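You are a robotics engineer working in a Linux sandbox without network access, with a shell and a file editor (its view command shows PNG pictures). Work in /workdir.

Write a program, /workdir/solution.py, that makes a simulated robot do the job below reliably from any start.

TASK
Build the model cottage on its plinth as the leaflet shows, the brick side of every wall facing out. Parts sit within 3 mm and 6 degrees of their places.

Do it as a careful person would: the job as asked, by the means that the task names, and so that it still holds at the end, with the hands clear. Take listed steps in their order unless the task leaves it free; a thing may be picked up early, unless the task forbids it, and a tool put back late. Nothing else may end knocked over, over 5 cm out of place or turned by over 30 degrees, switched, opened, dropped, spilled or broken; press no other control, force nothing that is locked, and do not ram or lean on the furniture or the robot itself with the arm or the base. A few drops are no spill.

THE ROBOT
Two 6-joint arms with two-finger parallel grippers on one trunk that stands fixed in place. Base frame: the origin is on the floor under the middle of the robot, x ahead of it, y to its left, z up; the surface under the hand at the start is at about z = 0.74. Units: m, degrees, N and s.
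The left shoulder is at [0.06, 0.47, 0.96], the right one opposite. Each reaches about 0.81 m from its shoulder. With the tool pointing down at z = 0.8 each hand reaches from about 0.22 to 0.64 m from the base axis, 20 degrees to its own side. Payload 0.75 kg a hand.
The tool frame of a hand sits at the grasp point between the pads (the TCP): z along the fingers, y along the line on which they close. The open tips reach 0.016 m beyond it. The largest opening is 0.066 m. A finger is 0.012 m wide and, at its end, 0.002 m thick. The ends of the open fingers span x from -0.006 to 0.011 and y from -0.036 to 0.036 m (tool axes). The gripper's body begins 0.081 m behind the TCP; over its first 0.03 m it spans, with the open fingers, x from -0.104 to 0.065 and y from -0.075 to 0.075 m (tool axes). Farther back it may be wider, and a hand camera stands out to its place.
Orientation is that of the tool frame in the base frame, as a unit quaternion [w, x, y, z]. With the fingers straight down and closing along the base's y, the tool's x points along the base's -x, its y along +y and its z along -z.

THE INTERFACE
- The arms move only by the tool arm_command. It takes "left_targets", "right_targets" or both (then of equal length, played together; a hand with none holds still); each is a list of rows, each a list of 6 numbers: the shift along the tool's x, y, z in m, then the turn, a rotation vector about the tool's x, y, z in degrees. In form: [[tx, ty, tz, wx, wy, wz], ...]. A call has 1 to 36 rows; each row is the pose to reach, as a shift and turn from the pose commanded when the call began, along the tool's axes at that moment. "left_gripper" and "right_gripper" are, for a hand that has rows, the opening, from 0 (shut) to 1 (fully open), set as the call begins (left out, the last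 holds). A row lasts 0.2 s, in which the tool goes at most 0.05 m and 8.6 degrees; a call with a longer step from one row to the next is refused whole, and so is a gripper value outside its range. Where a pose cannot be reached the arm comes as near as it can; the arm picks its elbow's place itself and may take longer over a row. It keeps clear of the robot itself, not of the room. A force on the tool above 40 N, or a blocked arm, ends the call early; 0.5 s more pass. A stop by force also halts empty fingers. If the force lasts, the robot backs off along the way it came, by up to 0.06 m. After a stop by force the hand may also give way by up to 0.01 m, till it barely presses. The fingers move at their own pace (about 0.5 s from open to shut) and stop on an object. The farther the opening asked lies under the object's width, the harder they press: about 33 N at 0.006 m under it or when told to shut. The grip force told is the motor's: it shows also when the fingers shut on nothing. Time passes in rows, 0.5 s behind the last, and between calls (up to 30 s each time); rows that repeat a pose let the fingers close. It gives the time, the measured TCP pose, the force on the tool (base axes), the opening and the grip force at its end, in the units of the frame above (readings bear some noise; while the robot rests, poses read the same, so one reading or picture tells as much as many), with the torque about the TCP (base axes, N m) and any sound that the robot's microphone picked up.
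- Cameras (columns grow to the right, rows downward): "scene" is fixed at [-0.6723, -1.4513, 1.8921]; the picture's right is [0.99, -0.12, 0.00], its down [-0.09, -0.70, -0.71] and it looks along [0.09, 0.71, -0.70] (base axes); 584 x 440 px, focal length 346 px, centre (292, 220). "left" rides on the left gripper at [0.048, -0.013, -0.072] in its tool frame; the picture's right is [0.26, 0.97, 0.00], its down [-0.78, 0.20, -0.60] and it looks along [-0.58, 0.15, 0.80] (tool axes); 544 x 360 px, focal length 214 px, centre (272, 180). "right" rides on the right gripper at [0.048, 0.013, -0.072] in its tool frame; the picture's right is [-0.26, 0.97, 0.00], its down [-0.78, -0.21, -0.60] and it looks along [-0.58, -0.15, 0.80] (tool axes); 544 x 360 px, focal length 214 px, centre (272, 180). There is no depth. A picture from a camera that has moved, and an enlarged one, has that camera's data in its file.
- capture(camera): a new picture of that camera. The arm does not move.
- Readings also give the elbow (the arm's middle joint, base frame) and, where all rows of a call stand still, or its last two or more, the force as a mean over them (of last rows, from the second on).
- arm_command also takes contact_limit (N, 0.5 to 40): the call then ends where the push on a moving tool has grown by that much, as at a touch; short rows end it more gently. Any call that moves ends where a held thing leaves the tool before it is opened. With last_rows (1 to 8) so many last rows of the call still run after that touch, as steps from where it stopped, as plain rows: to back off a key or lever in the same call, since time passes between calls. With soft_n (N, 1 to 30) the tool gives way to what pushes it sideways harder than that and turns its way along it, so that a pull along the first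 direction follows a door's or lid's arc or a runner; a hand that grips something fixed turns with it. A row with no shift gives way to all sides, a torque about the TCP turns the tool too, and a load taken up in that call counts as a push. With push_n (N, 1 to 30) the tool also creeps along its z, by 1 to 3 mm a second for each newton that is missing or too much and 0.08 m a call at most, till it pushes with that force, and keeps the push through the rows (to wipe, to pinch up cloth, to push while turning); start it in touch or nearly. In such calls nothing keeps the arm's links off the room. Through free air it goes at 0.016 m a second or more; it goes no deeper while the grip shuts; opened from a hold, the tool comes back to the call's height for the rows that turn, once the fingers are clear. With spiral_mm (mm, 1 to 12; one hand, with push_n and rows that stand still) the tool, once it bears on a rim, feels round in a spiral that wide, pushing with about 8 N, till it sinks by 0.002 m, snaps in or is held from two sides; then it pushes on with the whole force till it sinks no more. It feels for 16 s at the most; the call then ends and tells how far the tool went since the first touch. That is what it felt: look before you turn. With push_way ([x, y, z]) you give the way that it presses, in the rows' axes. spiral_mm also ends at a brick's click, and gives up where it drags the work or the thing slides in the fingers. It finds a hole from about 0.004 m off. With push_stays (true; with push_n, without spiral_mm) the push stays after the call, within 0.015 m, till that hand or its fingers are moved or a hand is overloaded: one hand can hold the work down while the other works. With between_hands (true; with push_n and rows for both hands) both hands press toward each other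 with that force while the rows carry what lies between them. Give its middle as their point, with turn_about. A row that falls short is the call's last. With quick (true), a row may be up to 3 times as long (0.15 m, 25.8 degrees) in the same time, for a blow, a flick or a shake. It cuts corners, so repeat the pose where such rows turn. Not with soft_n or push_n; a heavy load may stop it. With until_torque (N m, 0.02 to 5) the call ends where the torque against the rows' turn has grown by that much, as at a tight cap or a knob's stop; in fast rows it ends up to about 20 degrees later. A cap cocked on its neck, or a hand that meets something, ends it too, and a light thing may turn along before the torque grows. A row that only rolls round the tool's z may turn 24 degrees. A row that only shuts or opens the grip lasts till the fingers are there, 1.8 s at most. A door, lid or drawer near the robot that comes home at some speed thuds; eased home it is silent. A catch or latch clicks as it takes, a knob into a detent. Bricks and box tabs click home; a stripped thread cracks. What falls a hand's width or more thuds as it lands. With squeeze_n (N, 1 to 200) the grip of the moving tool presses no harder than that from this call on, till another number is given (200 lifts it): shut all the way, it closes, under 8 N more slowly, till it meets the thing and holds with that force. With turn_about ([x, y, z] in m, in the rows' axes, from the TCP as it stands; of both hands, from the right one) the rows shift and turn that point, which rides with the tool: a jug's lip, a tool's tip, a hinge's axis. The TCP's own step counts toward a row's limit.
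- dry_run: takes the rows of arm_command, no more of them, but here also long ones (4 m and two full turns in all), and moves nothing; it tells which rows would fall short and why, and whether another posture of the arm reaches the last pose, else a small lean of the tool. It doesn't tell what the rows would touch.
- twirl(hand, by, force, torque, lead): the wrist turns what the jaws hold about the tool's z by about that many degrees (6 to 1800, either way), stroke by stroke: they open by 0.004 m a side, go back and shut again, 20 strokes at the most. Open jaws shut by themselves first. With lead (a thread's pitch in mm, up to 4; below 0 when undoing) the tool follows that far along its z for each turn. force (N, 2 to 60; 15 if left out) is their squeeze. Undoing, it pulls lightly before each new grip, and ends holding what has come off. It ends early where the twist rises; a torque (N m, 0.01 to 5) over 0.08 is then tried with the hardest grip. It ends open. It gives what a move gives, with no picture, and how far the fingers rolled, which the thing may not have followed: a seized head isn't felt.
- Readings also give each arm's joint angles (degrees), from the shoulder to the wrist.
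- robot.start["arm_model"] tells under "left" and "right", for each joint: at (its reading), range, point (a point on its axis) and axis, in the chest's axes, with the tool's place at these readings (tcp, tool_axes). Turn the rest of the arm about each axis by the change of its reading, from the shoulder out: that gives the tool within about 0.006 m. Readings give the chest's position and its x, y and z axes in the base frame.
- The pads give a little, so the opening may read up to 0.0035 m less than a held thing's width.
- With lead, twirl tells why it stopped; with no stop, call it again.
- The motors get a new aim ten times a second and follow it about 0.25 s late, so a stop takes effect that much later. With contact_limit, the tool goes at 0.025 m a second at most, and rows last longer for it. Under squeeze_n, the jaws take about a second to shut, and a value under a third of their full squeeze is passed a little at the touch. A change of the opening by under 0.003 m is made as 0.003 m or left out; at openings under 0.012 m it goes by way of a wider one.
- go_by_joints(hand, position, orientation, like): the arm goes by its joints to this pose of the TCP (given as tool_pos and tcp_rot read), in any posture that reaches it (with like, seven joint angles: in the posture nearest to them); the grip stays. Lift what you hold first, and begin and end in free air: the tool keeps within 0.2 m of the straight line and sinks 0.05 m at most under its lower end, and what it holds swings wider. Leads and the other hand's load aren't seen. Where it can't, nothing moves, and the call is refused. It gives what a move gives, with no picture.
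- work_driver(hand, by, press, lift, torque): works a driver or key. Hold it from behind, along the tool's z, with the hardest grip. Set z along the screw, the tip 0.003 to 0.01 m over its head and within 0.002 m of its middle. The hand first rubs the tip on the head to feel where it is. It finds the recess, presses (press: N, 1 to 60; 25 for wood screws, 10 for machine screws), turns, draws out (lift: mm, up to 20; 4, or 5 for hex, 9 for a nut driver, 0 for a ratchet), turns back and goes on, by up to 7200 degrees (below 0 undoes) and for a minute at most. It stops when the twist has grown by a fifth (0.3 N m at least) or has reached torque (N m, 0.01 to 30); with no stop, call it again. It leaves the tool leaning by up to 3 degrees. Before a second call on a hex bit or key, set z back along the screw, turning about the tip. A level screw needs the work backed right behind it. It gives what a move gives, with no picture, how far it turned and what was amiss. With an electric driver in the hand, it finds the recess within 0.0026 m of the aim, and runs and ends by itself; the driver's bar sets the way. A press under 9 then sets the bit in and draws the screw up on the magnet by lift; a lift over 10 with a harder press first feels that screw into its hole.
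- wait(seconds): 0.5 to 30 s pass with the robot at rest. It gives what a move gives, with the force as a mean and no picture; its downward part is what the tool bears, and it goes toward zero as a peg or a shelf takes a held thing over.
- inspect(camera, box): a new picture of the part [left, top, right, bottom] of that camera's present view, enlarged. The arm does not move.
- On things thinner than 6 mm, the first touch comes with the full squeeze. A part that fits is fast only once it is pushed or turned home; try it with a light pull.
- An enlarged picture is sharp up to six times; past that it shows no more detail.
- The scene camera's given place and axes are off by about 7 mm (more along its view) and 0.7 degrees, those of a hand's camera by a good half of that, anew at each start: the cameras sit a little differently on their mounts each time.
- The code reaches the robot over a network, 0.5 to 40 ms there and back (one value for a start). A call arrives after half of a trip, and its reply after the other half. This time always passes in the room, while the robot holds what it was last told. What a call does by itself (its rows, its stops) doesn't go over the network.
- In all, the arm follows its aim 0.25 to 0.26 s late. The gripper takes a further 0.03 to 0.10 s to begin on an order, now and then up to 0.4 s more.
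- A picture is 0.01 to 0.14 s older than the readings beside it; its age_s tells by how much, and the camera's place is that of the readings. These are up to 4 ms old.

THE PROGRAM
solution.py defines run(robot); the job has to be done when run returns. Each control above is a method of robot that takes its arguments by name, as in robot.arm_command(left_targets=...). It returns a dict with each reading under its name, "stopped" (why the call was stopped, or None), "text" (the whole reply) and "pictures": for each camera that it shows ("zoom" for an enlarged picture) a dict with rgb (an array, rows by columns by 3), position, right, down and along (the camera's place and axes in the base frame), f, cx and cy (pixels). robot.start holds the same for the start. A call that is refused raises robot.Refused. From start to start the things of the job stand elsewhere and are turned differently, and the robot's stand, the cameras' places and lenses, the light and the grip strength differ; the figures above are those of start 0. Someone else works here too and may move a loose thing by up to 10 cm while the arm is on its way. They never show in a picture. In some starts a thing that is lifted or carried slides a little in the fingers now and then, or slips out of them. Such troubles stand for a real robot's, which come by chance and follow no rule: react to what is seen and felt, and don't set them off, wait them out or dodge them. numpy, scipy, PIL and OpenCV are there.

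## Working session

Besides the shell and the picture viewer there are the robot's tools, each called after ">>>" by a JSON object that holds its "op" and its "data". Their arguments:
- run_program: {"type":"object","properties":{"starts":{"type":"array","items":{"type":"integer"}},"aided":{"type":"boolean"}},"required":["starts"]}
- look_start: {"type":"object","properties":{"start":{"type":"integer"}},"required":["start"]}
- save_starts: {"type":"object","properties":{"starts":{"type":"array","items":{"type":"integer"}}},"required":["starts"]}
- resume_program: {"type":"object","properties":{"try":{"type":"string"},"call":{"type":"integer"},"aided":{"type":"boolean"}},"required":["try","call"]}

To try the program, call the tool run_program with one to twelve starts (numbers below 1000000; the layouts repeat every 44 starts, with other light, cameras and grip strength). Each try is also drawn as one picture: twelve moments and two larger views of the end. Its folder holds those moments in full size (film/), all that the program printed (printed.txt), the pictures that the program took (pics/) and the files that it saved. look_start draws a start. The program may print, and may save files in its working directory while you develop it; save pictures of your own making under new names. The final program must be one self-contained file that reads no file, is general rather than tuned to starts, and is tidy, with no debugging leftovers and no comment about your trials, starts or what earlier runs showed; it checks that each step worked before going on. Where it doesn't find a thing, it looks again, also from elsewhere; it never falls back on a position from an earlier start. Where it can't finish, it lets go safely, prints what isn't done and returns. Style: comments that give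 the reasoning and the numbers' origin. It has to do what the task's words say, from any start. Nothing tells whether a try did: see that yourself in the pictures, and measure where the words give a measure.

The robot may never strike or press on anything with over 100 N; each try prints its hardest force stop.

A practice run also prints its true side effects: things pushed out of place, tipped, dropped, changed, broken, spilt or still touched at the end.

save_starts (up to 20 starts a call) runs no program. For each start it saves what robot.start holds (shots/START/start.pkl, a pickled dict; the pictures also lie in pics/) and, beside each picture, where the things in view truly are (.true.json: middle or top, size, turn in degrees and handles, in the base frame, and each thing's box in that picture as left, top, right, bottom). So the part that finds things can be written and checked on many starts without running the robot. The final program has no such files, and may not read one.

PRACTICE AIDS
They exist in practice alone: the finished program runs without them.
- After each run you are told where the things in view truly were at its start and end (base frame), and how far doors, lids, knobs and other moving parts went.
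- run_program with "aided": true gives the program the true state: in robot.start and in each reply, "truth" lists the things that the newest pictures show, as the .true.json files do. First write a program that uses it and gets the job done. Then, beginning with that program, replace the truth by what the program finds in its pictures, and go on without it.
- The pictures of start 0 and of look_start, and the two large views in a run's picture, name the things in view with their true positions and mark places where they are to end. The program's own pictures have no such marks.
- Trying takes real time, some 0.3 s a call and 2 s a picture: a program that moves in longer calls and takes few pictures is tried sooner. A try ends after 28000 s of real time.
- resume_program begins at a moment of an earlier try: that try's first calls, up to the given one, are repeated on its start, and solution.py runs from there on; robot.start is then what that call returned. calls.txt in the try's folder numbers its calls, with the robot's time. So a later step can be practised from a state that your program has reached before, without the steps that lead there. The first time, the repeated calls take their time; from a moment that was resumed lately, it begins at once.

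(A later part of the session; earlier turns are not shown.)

>>> {"op": "run_program", "data": {"starts": [0], "aided": true}}

```text
start 0: the program ran to its end; ended at 1 s after 10 calls; force stops 0; side effects: none; picture: runs/005_start0/film.png
truly, at the start (base frame, m): cottage plinth middle [0.441, -0.041, 0.753], turned -81.0 degrees; corner pier middle [0.471, 0.263, 0.791], turned -162.0 degrees; corner pier middle [0.374, 0.15, 0.794], turned -90.0 degrees; corner pier middle [0.446, 0.15, 0.794], turned -90.0 degrees; corner pier middle [0.573, 0.206, 0.783], turned 35.0 degrees; doorway wall middle [0.295, 0.283, 0.786], turned -90.0 degrees; weathered wall middle [0.36, 0.283, 0.786], turned -90.0 degrees; gable wall middle [0.435, 0.283, 0.81], turned -90.0 degrees; gable wall middle [0.51, 0.283, 0.81], turned -90.0 degrees; model door middle [0.316, -0.219, 0.79], turned -91.0 degrees; chimney stack middle [0.312, -0.388, 0.839], turned -91.0 degrees; model lamp post middle [0.314, -0.284, 0.799], turned -91.0 degrees; slate roof middle [0.459, -0.286, 0.784], turned -91.0 degrees; chimney pot middle [0.385, -0.405, 0.76], turned -91.0 degrees; wall parts board middle [0.41, 0.235, 0.755], turned -90.0 degrees; roof parts board middle [0.399, -0.305, 0.753], turned -91.0 degrees
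truly, at the end (base frame, m): cottage plinth middle [0.441, -0.041, 0.753], turned -81.0 degrees; corner pier middle [0.471, 0.263, 0.791], turned -162.0 degrees; corner pier middle [0.374, 0.15, 0.794], turned -90.0 degrees; corner pier middle [0.446, 0.15, 0.794], turned -90.0 degrees; corner pier middle [0.573, 0.206, 0.783], turned 35.0 degrees; doorway wall middle [0.295, 0.283, 0.786], turned -90.0 degrees; weathered wall middle [0.36, 0.283, 0.786], turned -90.0 degrees; gable wall middle [0.435, 0.283, 0.81], turned -90.0 degrees; gable wall middle [0.51, 0.283, 0.81], turned -90.0 degrees; model door middle [0.316, -0.219, 0.79], turned -91.0 degrees; chimney stack middle [0.312, -0.388, 0.839], turned -91.0 degrees; model lamp post middle [0.314, -0.284, 0.799], turned -91.0 degrees; slate roof middle [0.459, -0.286, 0.784], turned -91.0 degrees; chimney pot middle [0.385, -0.405, 0.76], turned -91.0 degrees; wall parts board middle [0.41, 0.235, 0.755], turned -90.0 degrees; roof parts board middle [0.399, -0.305, 0.753], turned -91.0 degrees
2]), 'along': array([ 0.572 ,  0.1615, -0.8042]), 'f': 427.6, 'cx': 544.0, 'cy': 360.0, 'age_s': 0.028, 'rgb': (360, 544, 3)}
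{'position': array([0.293 , 0.0843, 1.0519]), 'right': array([-0.2548,  0.9669,  0.013 ]), 'down': array([0.7797, 0.1975, 0.5942]), 'along': array([ 0.572 ,  0.1615, -0.8042]), 'f': 296.1, 'cx': 167.4, 'cy': 249.2, 'age_s': 0.045, 'rgb': (360, 544, 3)}
{'position': array([0.293 , 0.0843, 1.0519]), 'right': array([-0.2548,  0.9669,  0.013 ]), 'down': array([0.7797, 0.1975, 0.5942]), 'along': array([ 0.572 ,  0.1615, -0.8042]), 'f': 213.8, 'cx': 272.0, 'cy': 180.0, 'age_s': 0.028, 'rgb': (360, 544, 3)}
{'position': array([ 0.2724, -0.1375,  1.1103]), 'right': array([ 0.2546,  0.967 , -0.0089]), 'down': array([ 0.7794, -0.1998,  0.5939]), 'along': array([ 0.5726, -0.1581, -0.8045]), 'f': 405.1, 'cx': 493.7, 'cy': 322.1, 'age_s': 0.036, 'rgb': (360, 544, 3)}
taken
dict_keys(['stopped', 'text', 'taken', 'truth', 'pictures'])
t: 1.1
left_tool_pos: [0.34, 0.099, 0.9938]
left_tcp_rot: [-0.006, 0.0, 1.0, 0.009]
left_ft_force: [-2.2, 3.0, -2.8]
left_wrist_torque: [-0.09, -0.03, -0.02]
left_width: 0.0661
left_gripper_force: 0.1
left_joint angles: [53.0, 22.5, 0.0, 71.5, 0.0, 87.3, 52.9]
left_elbow: [0.1619, 0.3341, 1.2141]
right_tool_pos: [0.3206, -0.1502, 1.0395]
right_tcp_rot: [-0.004, -0.001, 1.0, -0.004]
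right_ft_force: [-0.9, -1.0, -0.8]
right_wrist_torque: [0.04, -0.06, 0.01]
right_width: 0.0661
right_gripper_force: 0.1
right_joint angles: [50.8, 10.8, 0.0, 80.0, 0.0, 89.8, 50.7]
right_elbow: [0.1321, -0.3811, 1.2437]
left joints allow a turn about the tool's z of: [220.0, -120.0]
chest position: [-0.0001, 0.0002, 0.9601]
chest axes: [[1.0, 0.0, 0.0], [0.0, 1.0, 0.0], [0.0, 0.0, 1.0]]
dict_keys(['stopped', 'text', 't', 'left_tool_pos', 'left_tcp_rot', 'left_ft_force', 'left_wrist_torque', 'left_width', 'left_gripper_force', 'left_joint angles', 'left_elbow', 'right_tool_pos', 'right_tcp_rot', 'right_ft_force', 'right_wrist_torque', 'right_width', 'right_gripper_force', 'right_joint angles', 'right_elbow', "left joints allow a turn about the tool's z of", 'chest position', 'chest axes', 'truth', 'pictures']) dict_keys([])
left hand would fall short: row 2 (row 2: the arm would meet the robot's body; short by 0.09 m and 0.0 degrees; no clear posture reaches the last pose from here; it does with the tool turned by [0.0, 30.0, 0.0] degrees about the base axes)
dict_keys(['stopped', 'text', 'left hand would fall short', 'truth', 'pictures'])
```

```bash
cd /workdir; ls -R runs/005_start0; cat runs/005_start0/calls.txt; cat runs/005_start0/printed.txt | cut -c1-600 | head -30
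```

```text
runs/005_start0:
calls.txt
film
film.png
pics
printed.txt
solution.py

runs/005_start0/film:
00_0s.png
01_0s.png
02_0s.png
03_0s.png
04_0s.png
05_0s.png
06_1s.png
07_1s.png
08_1s.png
09_1s.png
10_1s.png
11_1s.png

runs/005_start0/pics:
000_left.json
000_left.png
000_right.json
000_right.png
000_scene.json
000_scene.png
001_zoom.json
001_zoom.png
002_zoom.json
002_zoom.png
003_zoom.json
003_zoom.png
004_zoom.json
004_zoom.png
005_zoom.json
005_zoom.png
006_zoom.json
006_zoom.png
007_zoom.json
007_zoom.png
008_right.json
008_right.png
1 0.1 s inspect
2 0.1 s inspect
3 0.1 s inspect
4 0.2 s inspect
5 0.2 s inspect
6 0.3 s inspect
7 0.3 s inspect
8 0.4 s capture
9 1.1 s arm_command
10 1.2 s dry_run
['Refused', '__class__', '__delattr__', '__dict__', '__dir__', '__doc__', '__eq__', '__firstlineno__', '__format__', '__ge__', '__getattr__', '__getattribute__', '__getstate__', '__gt__', '__hash__', '__init__', '__init_subclass__', '__le__', '__lt__', '__module__', '__ne__', '__new__', '__reduce__', '__reduce_ex__', '__repr__', '__setattr__', '__sizeof__', '__static_attributes__', '__str__', '__subclasshook__', '__weakref__', '_answer', '_n', 'start']
[{'name': 'cottage plinth', 'centre': [0.441, -0.041, 0.753], 'size': [0.21, 0.172, 0.026], 'yaw': -81.0, 'tilt': 0, 'foot_top_z': [0.74, 0.766]}, {'name': 'corner pier', 'centre': [0.471, 0.263, 0.791], 'size': [0.024, 0.024, 0.087], 'yaw': -162.0, 'tilt': 0, 'foot_top_z': [0.748, 0.835]}, {'name': 'corner pier', 'centre': [0.374, 0.15, 0.794], 'size': [0.024, 0.024, 0.087], 'yaw': -90.0, 'tilt': 0, 'foot_top_z': [0.751, 0.838]}, {'name': 'corner pier', 'centre': [0.446, 0.15, 0.794], 'size': [0.024, 0.024, 0.087], 'yaw': -90.0, 'tilt': 0, 'foot_top_z': [0.751, 0.838]}, {'name': 'corner pier'
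3.39 times; it has an f, cx and cy of its own
{'position': array([-0.6723, -1.4513,  1.8921]), 'right': array([ 0.9922, -0.1243,  0.    ]), 'down': array([-0.0872, -0.6959, -0.7128]), 'along': array([ 0.0886,  0.7073, -0.7014]), 'f': 1171.9, 'cx': -327.4, 'cy': 406.2, 'age_s': 0.092, 'rgb': (440, 584, 3)}
dict_keys(['stopped', 'text', '3.39 times; it has an f, cx and cy of its own', 'truth', 'pictures'])
{'position': array([-0.6723, -1.4513,  1.8921]), 'right': array([ 0.9922, -0.1243,  0.    ]), 'down': array([-0.0872, -0.6959, -0.7128]), 'along': array([ 0.0886,  0.7073, -0.7014]), 'f': 1792.3, 'cx': -880.5, 'cy': 543.5, 'age_s': 0.075, 'rgb': (440, 584, 3)}
{'position': array([ 0.2724, -0.1375,  1.1103]), 'right': array([ 0.2546,  0.967 , -0.0089]), 'down': array([ 0.7794, -0.1998,  0.5939]), 'along': array([ 0.5726, -0.1581, -0.8045]), 'f': 452.8, 'cx': 128.0, 'cy': -21.2, 'age_s': 0.056, 'rgb': (360, 544, 3)}
{'position': array([0.293 , 0.0843, 1.0519]), 'right': array([-0.2548,  0.9669,  0.013 ]), 'down': array([0.7797, 0.1975, 0.5942]), 'along': array([ 0.572 ,  0.1615, -0.8042]), 'f': 427.6, 'cx': 544.0, 'cy': 360.0, 'age_s': 0.028, 'rgb': (360, 544, 3)}
{'position': array([0.293 , 0.0843, 1.0519]), 'right': array([-0.2548,  0.9669,  0.013 ]), 'down': array([0.7797, 0.1975, 0.5942]), 'along': array([ 0.572 ,  0.1615, -0.8042]), 'f': 296.1, 'cx': 167.4, 'cy': 249.2, 'age_s': 0.045, 'rgb': (360, 544, 3)}
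{'position': array([0.293 , 0.0843, 1.0519]), 'right': array([-0.2548,  0.9669,  0.013 ]), 'down': array([0.7797, 0.1975, 0.5942]), 'along': array([ 0.572 ,  0.1615, -0.8042]), 'f': 213.8, 'cx': 272.0, 'cy': 180.0, 'age_s': 0.028, 'rgb': (360, 544, 3)}
{'position': array([ 0.2724, -0.1375,  1.1103]), 'right': array([ 0.2546,  0.967 , -0.0089]), 'down': array([ 0.7794, -0.1998,  0.5939]), 'along': array([ 0.5726, -0.1581, -0.8045]), 'f': 405.1, 'cx': 493.7, 'cy': 322.1, 'age_s': 0.036, 'rgb': (360, 544, 3)}
taken
dict_keys(['stopped', 'text', 'taken', 'truth', 'pictures'])
t: 1.1
left_tool_pos: [0.34, 0.099, 0.9938]
left_tcp_rot: [-0.006, 0.0, 1.0, 0.009]
left_ft_force: [-2.2, 3.0, -2.8]
left_wrist_torque: [-0.09, -0.03, -0.02]
left_width: 0.0661
left_gripper_force: 0.1
left_joint angles: [53.0, 22.5, 0.0, 71.5, 0.0, 87.3, 52.9]
left_elbow: [0.1619, 0.3341, 1.2141]
right_tool_pos: [0.3206, -0.1502, 1.0395]
right_tcp_rot: [-0.004, -0.001, 1.0, -0.004]
right_ft_force: [-0.9, -1.0, -0.8]
right_wrist_torque: [0.04, -0.06, 0.01]
right_width: 0.0661
right_gripper_force: 0.1
right_joint angles: [50.8, 10.8, 0.0, 80.0, 0.0, 89.8, 50.7]
right_elbow: [0.1321, -0.3811, 1.2437]
```

View /workdir/runs/005_start0/film.png

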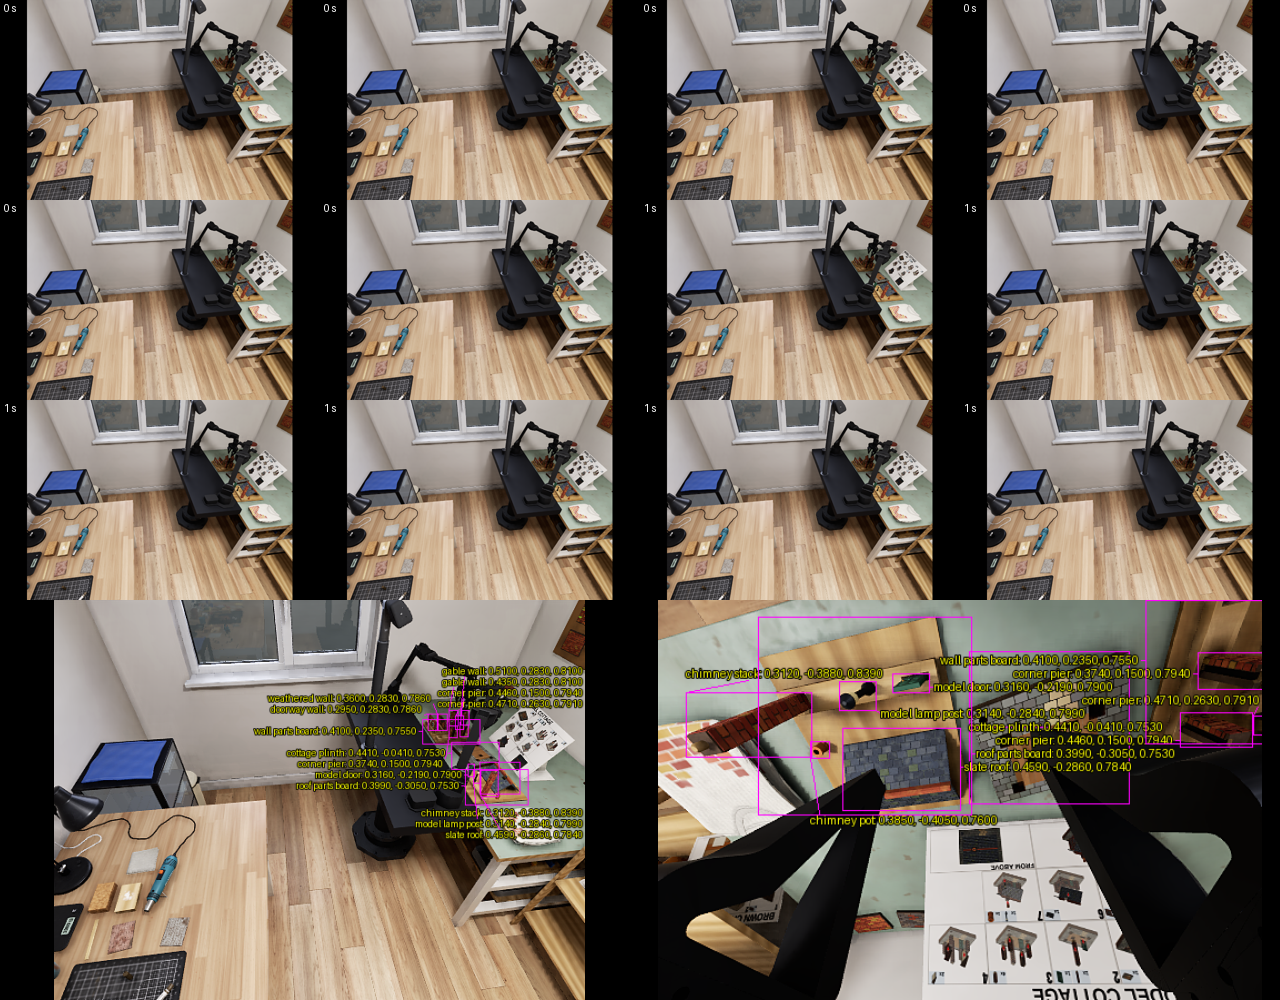

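```bash
cd /workdir; mkdir -p dev; cat > dev/base.py <<'EOF'
import numpy as np, time, pickle, os
from scipy.spatial.transform import Rotation as Rot
def q2R(q): return Rot.from_quat([q[1],q[2],q[3],q[0]]).as_matrix()
def rv(v): return Rot.from_rotvec(np.radians(np.array(v,float))).as_matrix()
DOWN=np.diag([-1.,1,-1])
class Arm:
    def __init__(s,robot,side):
        s.robot=robot; s.side=side; s.last=robot.start
        s.p=np.array(robot.start[side+'_tool_pos']); s.R=q2R(robot.start[side+'_tcp_rot'])
    def read(s):
        return np.array(s.last[s.side+'_tool_pos']), q2R(s.last[s.side+'_tcp_rot'])
    def go(s,p,R=None,grip=None,step=0.03,ang=7,hold=1,**kw):
        p=np.array(p,float); R=s.R if R is None else R
        while True:
            d=s.R.T@(p-s.p); w=np.degrees(Rot.from_matrix(s.R.T@R).as_rotvec())
            n=max(1,int(np.ceil(max(np.linalg.norm(d)/step,np.linalg.norm(w)/ang))))
            m=min(n,36-hold)
            rows=[list(map(float,np.r_[d,w]*(i+1)/n)) for i in range(m)]
            if m==n: rows+= [rows[-1]]*hold
            a={s.side+'_targets':rows}
            if grip is not None: a[s.side+'_gripper']=grip
            s.last=s.robot.arm_command(**a,**kw)
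            s.p=s.p+s.R@d*m/n; s.R=s.R@rv(w*m/n)
            if s.last['stopped']: print('STOP',s.last['stopped']); return s.last
            if m==n: return s.last
EOF
cat > solution.py <<'EOF'
import sys, os
sys.path.insert(0,'/workdir/dev')
print(os.getcwd(), os.cpu_count())
from base import *
def run(robot):
    L=Arm(robot,'left'); Rr=Arm(robot,'right')
    L.go([0.3,0.3,1.05],DOWN)
    r=Rr.go([0.42,-0.03,1.02],rv([0,-35,0])@DOWN, grip=1)
    print(r['text'])
    robot.capture(camera='right')
    for x in (110,220,330):
        for y in (20,90,160):
            robot.inspect(camera='right',box=[x,y,x+136,y+90])
EOF
```

```text
(no output)
```

>>> {"op": "run_program", "data": {"starts": [0], "aided": true}}

```text
start 0: the program ran to its end; ended at 5 s after 12 calls; force stops 0; side effects: none; picture: runs/006_start0/film.png
truly, at the start (base frame, m): cottage plinth middle [0.441, -0.041, 0.753], turned -81.0 degrees; corner pier middle [0.471, 0.263, 0.791], turned -162.0 degrees; corner pier middle [0.374, 0.15, 0.794], turned -90.0 degrees; corner pier middle [0.446, 0.15, 0.794], turned -90.0 degrees; corner pier middle [0.573, 0.206, 0.783], turned 35.0 degrees; doorway wall middle [0.295, 0.283, 0.786], turned -90.0 degrees; weathered wall middle [0.36, 0.283, 0.786], turned -90.0 degrees; gable wall middle [0.435, 0.283, 0.81], turned -90.0 degrees; gable wall middle [0.51, 0.283, 0.81], turned -90.0 degrees; model door middle [0.316, -0.219, 0.79], turned -91.0 degrees; chimney stack middle [0.312, -0.388, 0.839], turned -91.0 degrees; model lamp post middle [0.314, -0.284, 0.799], turned -91.0 degrees; slate roof middle [0.459, -0.286, 0.784], turned -91.0 degrees; chimney pot middle [0.385, -0.405, 0.76], turned -91.0 degrees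; wall parts board middle [0.41, 0.235, 0.755], turned -90.0 degrees; roof parts board middle [0.399, -0.305, 0.753], turned -91.0 degrees
truly, at the end (base frame, m): cottage plinth middle [0.441, -0.041, 0.753], turned -81.0 degrees; corner pier middle [0.471, 0.263, 0.791], turned -162.0 degrees; corner pier middle [0.374, 0.15, 0.794], turned -90.0 degrees; corner pier middle [0.446, 0.15, 0.794], turned -90.0 degrees; corner pier middle [0.573, 0.206, 0.783], turned 35.0 degrees; doorway wall middle [0.295, 0.283, 0.786], turned -90.0 degrees; weathered wall middle [0.36, 0.283, 0.786], turned -90.0 degrees; gable wall middle [0.435, 0.283, 0.81], turned -90.0 degrees; gable wall middle [0.51, 0.283, 0.81], turned -90.0 degrees; model door middle [0.316, -0.219, 0.79], turned -91.0 degrees; chimney stack middle [0.312, -0.388, 0.839], turned -91.0 degrees; model lamp post middle [0.314, -0.284, 0.799], turned -91.0 degrees; slate roof middle [0.459, -0.286, 0.784], turned -91.0 degrees; wall parts board middle [0.41, 0.235, 0.755], turned -90.0 degrees; cottage leaflet middle [0.708, -0.086, 0.873], turned -95.0 degrees; roof parts board middle [0.399, -0.305, 0.753], turned -91.0 degrees
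/workdir/runs/006_start0 2
t: 4.3
left_tool_pos: [0.3015, 0.2985, 1.0471]
left_tcp_rot: [-0.003, 0.001, 1.0, 0.0]
left_ft_force: [3.8, -2.8, 0.8]
left_wrist_torque: [-0.07, -0.14, 0.02]
left_width: 0.0661
left_gripper_force: 0.2
left_joint angles: [35.3, -11.7, 0.0, 105.3, 0.2, 86.6, 35.1]
left_elbow: [0.0579, 0.4709, 1.2659]
right_tool_pos: [0.4191, -0.0332, 1.0222]
right_tcp_rot: [0.3, 0.001, 0.954, -0.002]
right_ft_force: [-3.8, -6.6, -1.6]
right_wrist_torque: [-0.12, 0.13, -0.04]
right_width: 0.0661
right_gripper_force: 0.0
right_joint angles: [60.8, 29.9, 0.0, 60.9, -31.5, 73.3, 65.8]
right_elbow: [0.158, -0.2941, 1.1901]
right joints allow a turn about the tool's z of: [110.0, -240.0]
chest position: [-0.0001, 0.0002, 0.9601]
chest axes: [[1.0, 0.0, 0.0], [0.0, 1.0, 0.0], [0.0, 0.0, 1.0]]
```

```bash
cd /workdir; cat > dev/mont.py <<'EOF'
import sys, glob, cv2, numpy as np
def mont(files, cols, out, rot=False, scale=1.0, label=True):
    ims=[]
    for f in files:
        im=cv2.imread(f) if isinstance(f,str) else f
        if rot: im=cv2.rotate(im,cv2.ROTATE_180)
        if scale!=1: im=cv2.resize(im,None,fx=scale,fy=scale,interpolation=cv2.INTER_AREA if scale<1 else cv2.INTER_CUBIC)
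        im=im.copy()
        if label and isinstance(f,str): cv2.putText(im,f.split('/')[-1][:-4],(3,14),0,0.45,(0,255,255),1)
        ims.append(im)
    h=max(i.shape[0] for i in ims); w=max(i.shape[1] for i in ims)
    rows=(len(ims)+cols-1)//cols
    M=np.zeros((rows*h,cols*w,3),np.uint8)
    for k,im in enumerate(ims): M[k//cols*h:k//cols*h+im.shape[0],k%cols*w:k%cols*w+im.shape[1]]=im
    cv2.imwrite(out,M)
if __name__=='__main__':
    a=sys.argv[1:]
    rot='-r' in a; a=[x for x in a if x!='-r']
    sc=1.0
    if '-s' in a: i=a.index('-s'); sc=float(a[i+1]); del a[i:i+2]
    mont(a[2:],int(a[0]),a[1],rot,sc)
EOF
python3 dev/mont.py 3 /tmp/m.png -r runs/006_start0/pics/001_right.png runs/006_start0/pics/00[2-9]_zoom.png
```

```text
[ WARN:0@0.021] global loadsave.cpp:275 findDecoder imread_('runs/006_start0/pics/001_right.png'): can't open/read file: check file path/integrity
Traceback (most recent call last):
  File "/workdir/dev/mont.py", line 21, in <module>
    mont(a[2:],int(a[0]),a[1],rot,sc)
    ~~~~^^^^^^^^^^^^^^^^^^^^^^^^^^^^^
  File "/workdir/dev/mont.py", line 8, in mont
    im=im.copy()
       ^^^^^^^
AttributeError: 'NoneType' object has no attribute 'copy'
```

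View /tmp/m.png

```text
The path /tmp/m.png does not exist. Please provide a valid path.
```

```bash
cd /workdir; ls runs/006_start0/pics/; python3 dev/mont.py 3 /tmp/m.png -r runs/006_start0/pics/00[1-9]_*.png
```

```text
000_left.json
000_left.png
000_right.json
000_right.png
000_scene.json
000_scene.png
003_right.json
003_right.png
004_zoom.json
004_zoom.png
005_zoom.json
005_zoom.png
006_zoom.json
006_zoom.png
007_zoom.json
007_zoom.png
008_zoom.json
008_zoom.png
009_zoom.json
009_zoom.png
010_zoom.json
010_zoom.png
011_zoom.json
011_zoom.png
012_zoom.json
012_zoom.png
```

View /tmp/m.png

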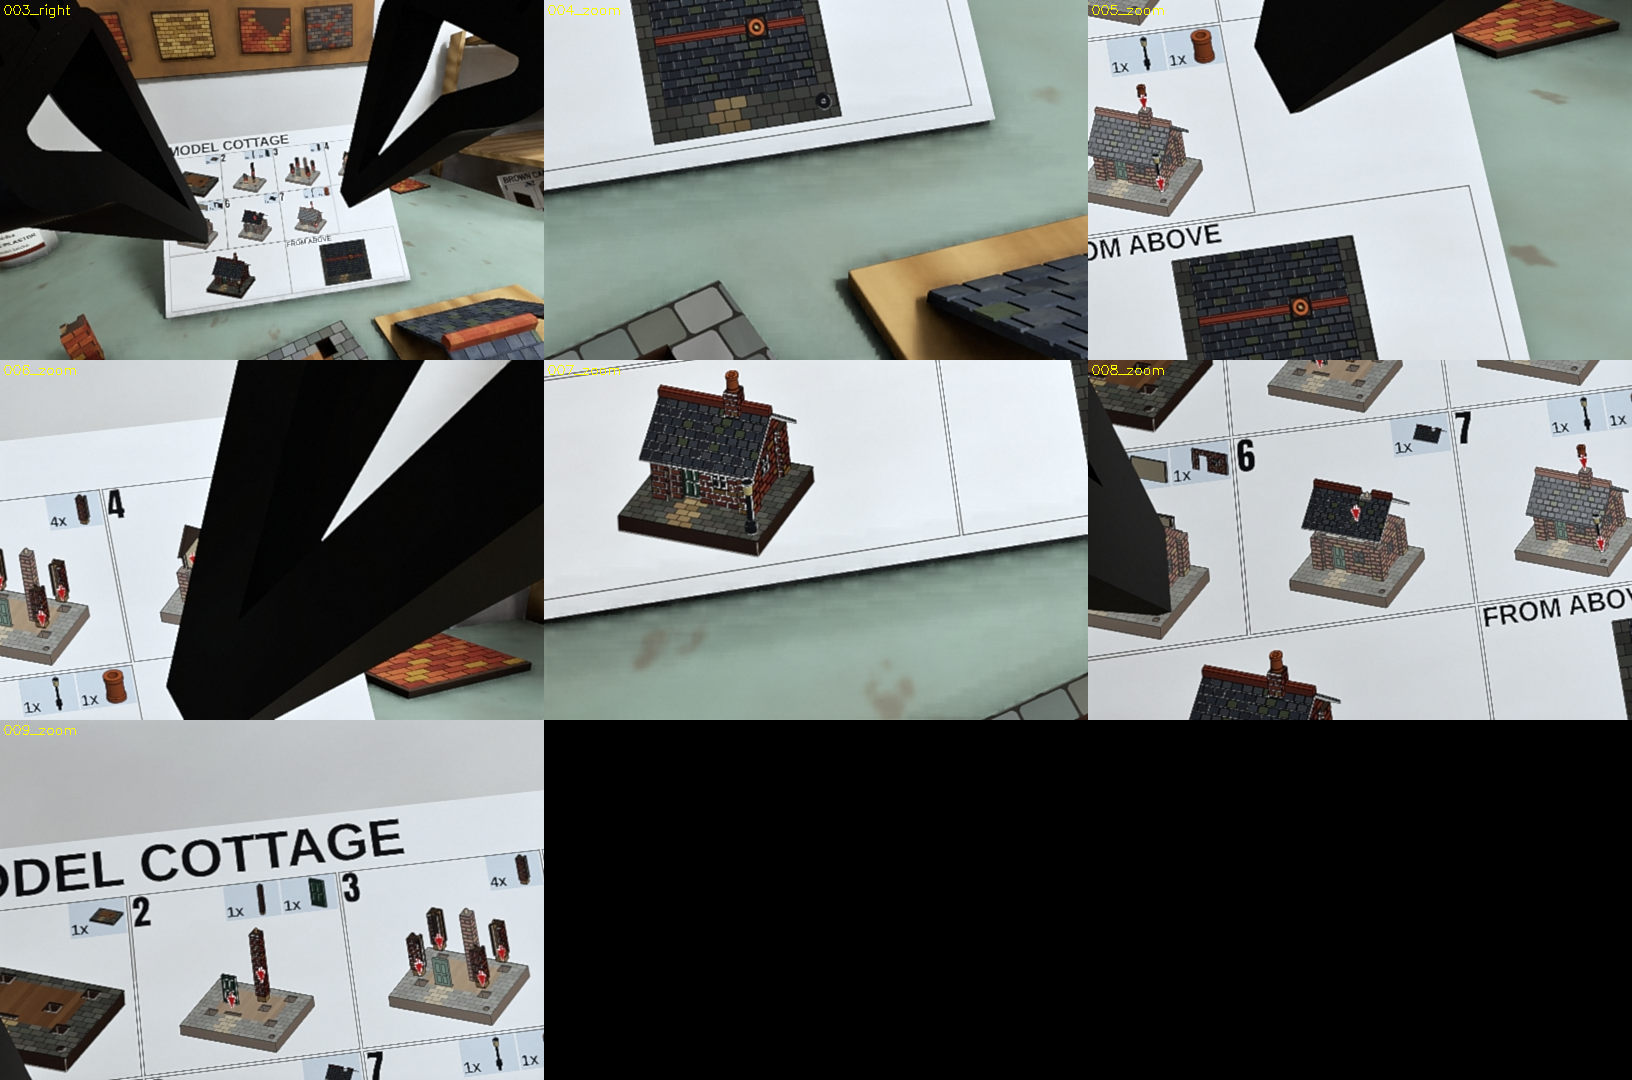

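```bash
cd /workdir; cat >> dev/base.py <<'EOF'
CAM={'left':(np.array([0.048,-0.013,-0.072]),np.array([[0.26,0.97,0],[-0.78,0.20,-0.60],[-0.58,0.15,0.80]]).T),
     'right':(np.array([0.048,0.013,-0.072]),np.array([[-0.26,0.97,0],[-0.78,-0.21,-0.60],[-0.58,-0.15,0.80]]).T)}
def proj(pic,P):
    d=np.asarray(P,float)-np.array(pic['position'])
    z=d@np.array(pic['along'])
    return np.stack([pic['cx']+pic['f']*(d@np.array(pic['right']))/z,pic['cy']+pic['f']*(d@np.array(pic['down']))/z],-1)
def camnow(arm):
    p,R=arm.read(); c,C=CAM[arm.side]; M=R@C
    return dict(position=p+R@c,right=M[:,0],down=M[:,1],along=M[:,2],f=213.8,cx=272,cy=180)
def zoom(arm,P,k):
    u=proj(camnow(arm),P); w,h=544/k,360/k
    x=float(np.clip(u[0]-w/2,0,544-w)); y=float(np.clip(u[1]-h/2,0,360-h))
    return arm.robot.inspect(camera=arm.side,box=[round(x),round(y),round(x+w),round(y+h)])['pictures']['zoom']
def aim(arm,P,dist,az,el,roll=0,off=0,**kw):
    """camera at dist from P looking along azimuth az, el degrees below level; the target sits off degrees above picture centre"""
    R=rv([0,0,az])@rv([0,-(90-el-36+off),0])@DOWN
    v=rv([0,0,az])@np.array([np.cos(np.radians(el)),0,-np.sin(np.radians(el))])
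    c=np.array(P)-dist*v
    return arm.go(c-R@CAM[arm.side][0],R,**kw)
EOF
cat > solution.py <<'EOF'
import sys, os
sys.path.insert(0,'/workdir/dev')
from base import *
def run(robot):
    L=Arm(robot,'left'); Rr=Arm(robot,'right')
    L.go([0.3,0.3,1.05],DOWN)
    C=np.array([0.708,-0.086,0.873])
    aim(Rr,C+[0.02,0.03,0.02],0.26,0,20,off=22)
    robot.capture(camera='right')
    for dz,dx in ((0.065,0.035),(-0.01,0.0)):
        for dy in (0.13,0.045,-0.045,-0.13):
            zoom(Rr,C+[dx,dy,dz],5)
    for dy in (0.09,-0.09): zoom(Rr,C+[-0.04,dy,-0.08],5)
EOF
```

```text
(no output)
```

>>> {"op": "run_program", "data": {"starts": [0]}}

```text
start 0: the program ran to its end; ended at 5 s after 13 calls; force stops 0; side effects: none; picture: runs/007_start0/film.png
truly, at the start (base frame, m): cottage plinth middle [0.441, -0.041, 0.753], turned -81.0 degrees; corner pier middle [0.471, 0.263, 0.791], turned -162.0 degrees; corner pier middle [0.374, 0.15, 0.794], turned -90.0 degrees; corner pier middle [0.446, 0.15, 0.794], turned -90.0 degrees; corner pier middle [0.573, 0.206, 0.783], turned 35.0 degrees; doorway wall middle [0.295, 0.283, 0.786], turned -90.0 degrees; weathered wall middle [0.36, 0.283, 0.786], turned -90.0 degrees; gable wall middle [0.435, 0.283, 0.81], turned -90.0 degrees; gable wall middle [0.51, 0.283, 0.81], turned -90.0 degrees; model door middle [0.316, -0.219, 0.79], turned -91.0 degrees; chimney stack middle [0.312, -0.388, 0.839], turned -91.0 degrees; model lamp post middle [0.314, -0.284, 0.799], turned -91.0 degrees; slate roof middle [0.459, -0.286, 0.784], turned -91.0 degrees; chimney pot middle [0.385, -0.405, 0.76], turned -91.0 degrees; wall parts board middle [0.41, 0.235, 0.755], turned -90.0 degrees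; roof parts board middle [0.399, -0.305, 0.753], turned -91.0 degrees
truly, at the end (base frame, m): cottage plinth middle [0.441, -0.041, 0.753], turned -81.0 degrees; corner pier middle [0.471, 0.263, 0.791], turned -162.0 degrees; corner pier middle [0.374, 0.15, 0.794], turned -90.0 degrees; corner pier middle [0.446, 0.15, 0.794], turned -90.0 degrees; corner pier middle [0.573, 0.206, 0.783], turned 35.0 degrees; doorway wall middle [0.295, 0.283, 0.786], turned -90.0 degrees; weathered wall middle [0.36, 0.283, 0.786], turned -90.0 degrees; gable wall middle [0.435, 0.283, 0.81], turned -90.0 degrees; gable wall middle [0.51, 0.283, 0.81], turned -90.0 degrees; model door middle [0.316, -0.219, 0.79], turned -91.0 degrees; chimney stack middle [0.312, -0.388, 0.839], turned -91.0 degrees; model lamp post middle [0.314, -0.284, 0.799], turned -91.0 degrees; slate roof middle [0.459, -0.286, 0.784], turned -91.0 degrees; cottage leaflet middle [0.708, -0.086, 0.873], turned -95.0 degrees; wall parts board middle [0.41, 0.235, 0.755], turned -90.0 degrees; roof parts board middle [0.399, -0.305, 0.753], turned -91.0 degrees
```

```bash
cd /workdir; python3 dev/mont.py 3 /tmp/m.png -r runs/007_start0/pics/0{0[1-9],1?}_*.png
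```

```text
(no output)
```

View /tmp/m.png

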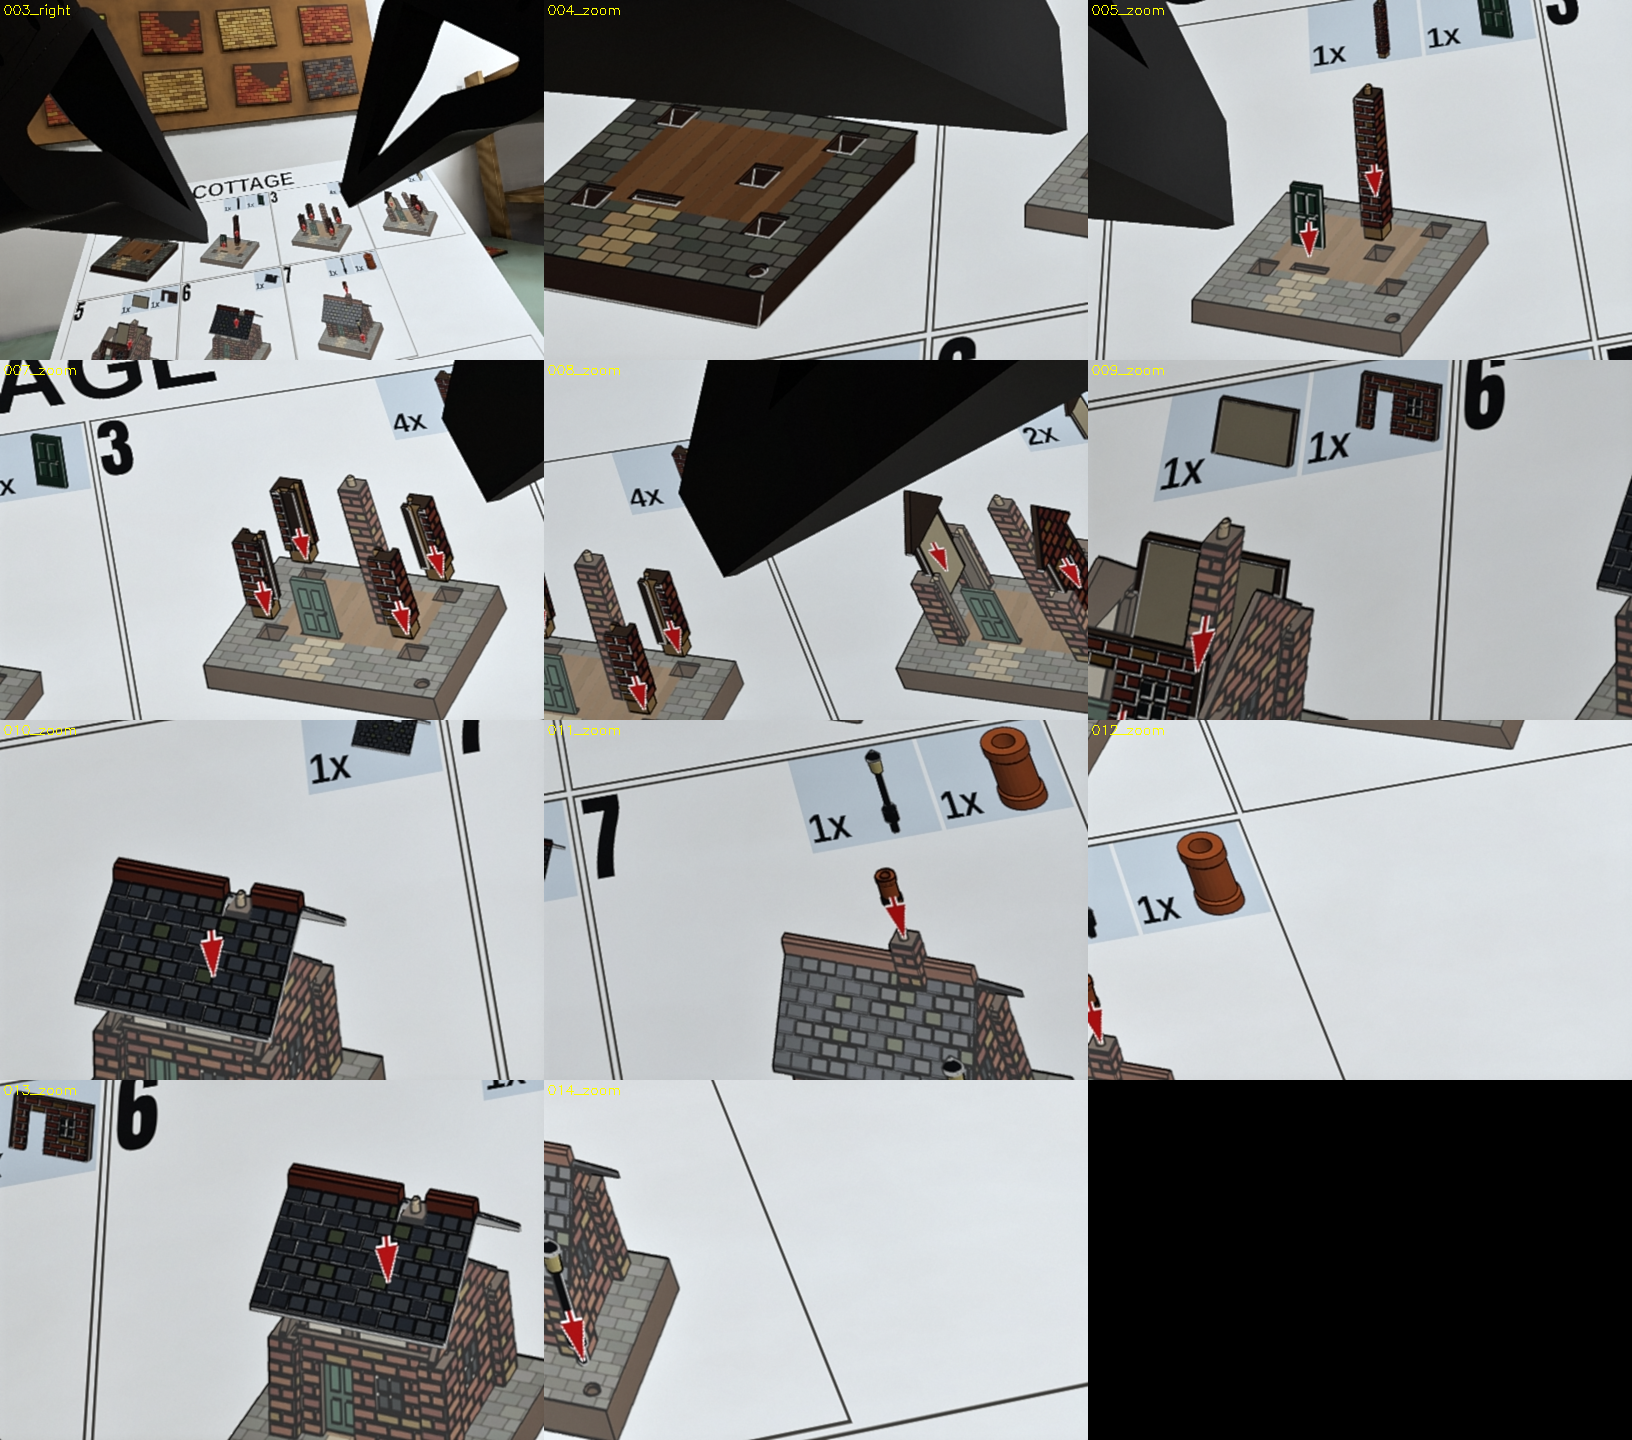

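```bash
cd /workdir; python3 -c "
import sys; sys.path.insert(0,'dev')
import pickle, cv2
from mont import mont
ims=[]
for s in [3,6,9,12,21,27,33,44]:
    d=pickle.load(open(f'shots/{s}/start.pkl','rb'))
    for c in ('left','right'):
        im=cv2.rotate(d['pictures'][c]['rgb'][:,:,::-1].copy(),cv2.ROTATE_180)[100:]
        cv2.putText(im,str(s),(5,20),0,0.7,(0,255,255),2); ims.append(im)
mont(ims,4,'/tmp/m.png',scale=0.85)
"
python3 -c "
import json,pickle,numpy as np
for s in range(20,46):
    seen=set(); out=[]
    for c in ['scene','left','right']:
      d=json.load(open(f'shots/{s}/pics/000_{c}.true.json'))
      for t in d['things']:
        k=(t['name'],tuple(t['centre']))
        if k in seen: continue
        seen.add(k)
        if t['name'] in ('corner pier','cottage plinth','wall parts board','roof parts board','cottage leaflet'):
          out.append('%s %d,%d,%d y%d%s'%(t['name'].split()[0][0]+t['name'].split()[1][0],*[round(1000*x) for x in t['centre']],t['yaw'],' t%d'%t['tilt'] if t['tilt'] else ''))
    print(s,' | '.join(sorted(out)))
"
```

```text
20 cp 361,126,752 y-99 t90 | cp 374,200,794 y-90 | cp 435,2,753 y-85 | cp 476,124,772 y2 t55 | cp 567,169,783 y-114 | rp 439,-256,753 y-88 | wp 410,285,755 y-90
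21 cp 316,240,791 y5 | cp 365,140,783 y-152 | cp 436,121,768 y-91 t62 | cp 449,-6,753 y-91 | cp 615,240,752 y91 t90 | rp 393,-262,753 y-88 | wp 410,285,755 y-90
22 cp 402,166,783 y-95 | cp 493,130,765 y92 t67 | cp 530,-5,753 y-88 | cp 546,208,794 y-93 | cp 618,203,794 y-93 | rp 510,-255,753 y-90 | wp 515,295,755 y-93
23 cp 416,144,794 y-92 | cp 463,-42,753 y-85 | cp 488,142,794 y-92 | cp 540,181,791 y45 | cp 658,215,783 y39 | rp 453,-304,753 y-87 | wp 454,228,755 y-92
24 cp 302,200,794 y-90 | cp 374,200,794 y-90 | cp 399,27,753 y-87 | cp 446,200,794 y-90 | cp 629,269,752 y-99 t90 | rp 391,-256,753 y-91 | wp 410,285,755 y-90
25 cp 302,250,794 y-90 | cp 374,250,794 y-90 | cp 426,49,753 y-92 | cp 454,185,769 y9 t74 | cp 562,164,783 y-15 | rp 435,-211,753 y-93 | wp 410,335,755 y-90
26 cp 352,250,794 y-90 | cp 443,60,753 y-97 | cp 470,174,773 y83 t57 | cp 496,250,794 y-90 | cp 619,237,783 y-48 | rp 458,-204,753 y-92 | wp 460,335,755 y-90
27 cp 302,100,794 y-90 | cp 374,38,770 y166 t72 | cp 410,-90,753 y-88 | cp 446,100,794 y-90 | cp 582,104,783 y3 | rp 392,-363,753 y-91 | wp 410,185,755 y-90
28 cp 302,200,794 y-90 | cp 374,200,794 y-90 | cp 396,8,753 y-93 | cp 447,133,771 y-30 t72 | cp 518,200,794 y-90 | rp 400,-251,753 y-90 | wp 410,285,755 y-90
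29 cp 424,100,794 y-90 | cp 442,-87,753 y-76 | cp 496,100,794 y-90 | cp 526,197,791 y-2 | cp 626,97,783 y-177 | rp 460,-355,753 y-90 | wp 460,185,755 y-90
30 cp 301,205,794 y-90 | cp 373,205,794 y-90 | cp 428,9,753 y-82 | cp 445,205,794 y-90 | cp 576,199,783 y176 | rp 413,-256,753 y-93 | wp 409,290,755 y-90
31 cp 302,300,794 y-90 | cp 374,300,794 y-90 | cp 439,119,753 y-90 | cp 446,300,794 y-90 | cp 536,341,791 y-4 | rp 410,-155,753 y-90 | wp 410,385,755 y-90
32 cp 302,251,794 y-92 | cp 374,248,794 y-92 | cp 429,60,753 y-92 | cp 446,245,794 y-92 | cp 625,294,752 y-78 t90 | rp 392,-210,753 y-95 | wp 413,332,755 y-92
33 cp 293,148,783 y158 | cp 424,150,794 y-90 | cp 497,89,773 y-6 t67 | cp 499,-31,753 y-91 | cp 650,160,777 y99 t44 | rp 488,-314,753 y-90 | wp 460,235,755 y-90
34 cp 362,158,794 y-90 | cp 434,90,771 y80 t71 | cp 442,-39,753 y-100 | cp 478,96,768 y3 t74 | cp 611,82,783 y-20 | rp 477,-310,753 y-93 | wp 469,244,755 y-90
35 cp 295,3,752 y-169 t90 | cp 374,100,794 y-90 | cp 434,-105,753 y-91 | cp 470,28,770 y-91 t73 | cp 559,42,783 y-99 | rp 405,-362,753 y-91 | wp 410,185,755 y-90
36 cp 402,145,794 y-89 | cp 474,145,794 y-89 | cp 546,-27,753 y-96 | cp 546,146,794 y-89 | cp 671,197,783 y-50 | rp 530,-302,753 y-89 | wp 509,231,755 y-89
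37 cp 411,-9,752 y-155 t90 | cp 474,100,794 y-90 | cp 531,-93,753 y-90 | cp 546,100,794 y-90 | cp 673,175,783 y-23 | rp 493,-363,753 y-90 | wp 510,185,755 y-90
38 cp 314,97,752 y-177 t90 | cp 374,200,794 y-90 | cp 442,-4,753 y-90 | cp 446,200,794 y-90 | cp 572,145,783 y130 | rp 400,-264,753 y-87 | wp 410,285,755 y-90
39 cp 394,87,768 y172 t75 | cp 424,150,794 y-90 | cp 471,-47,753 y-83 | cp 477,93,783 y143 | cp 670,217,752 y-95 t90 | rp 449,-307,753 y-89 | wp 460,235,755 y-90
40 cp 349,-27,752 y-170 t90 | cp 424,100,794 y-90 | cp 478,61,760 y63 t90 | cp 492,-91,753 y-97 | cp 663,120,752 y-139 t90 | rp 447,-366,753 y-94 | wp 460,185,755 y-90
41 cp 302,216,794 y-93 | cp 343,144,755 y87 t94 | cp 446,209,794 y-93 | cp 447,23,753 y-95 | cp 609,255,783 y-80 | rp 396,-254,753 y-94 | wp 415,296,755 y-93
42 cp 302,200,794 y-90 | cp 438,138,772 y-19 t70 | cp 440,15,753 y-90 | cp 446,200,794 y-90 | cp 559,139,783 y24 | rp 441,-264,753 y-92 | wp 410,285,755 y-90
43 cp 302,100,794 y-90 | cp 340,-5,752 y1 t90 | cp 437,-94,753 y-100 | cp 446,100,794 y-90 | cp 553,174,791 y-58 | rp 400,-364,753 y-87 | wp 410,185,755 y-90
44 cp 374,150,794 y-90 | cp 441,-41,753 y-81 | cp 446,150,794 y-90 | cp 471,263,791 y-162 | cp 573,206,783 y35 | rp 399,-305,753 y-91 | wp 410,235,755 y-90
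45 cp 260,55,752 y162 t90 | cp 353,81,771 y86 t70 | cp 411,-49,753 y-94 | cp 446,150,794 y-90 | cp 553,53,752 y-1 t90 | rp 422,-315,753 y-91 | wp 410,235,755 y-90
```

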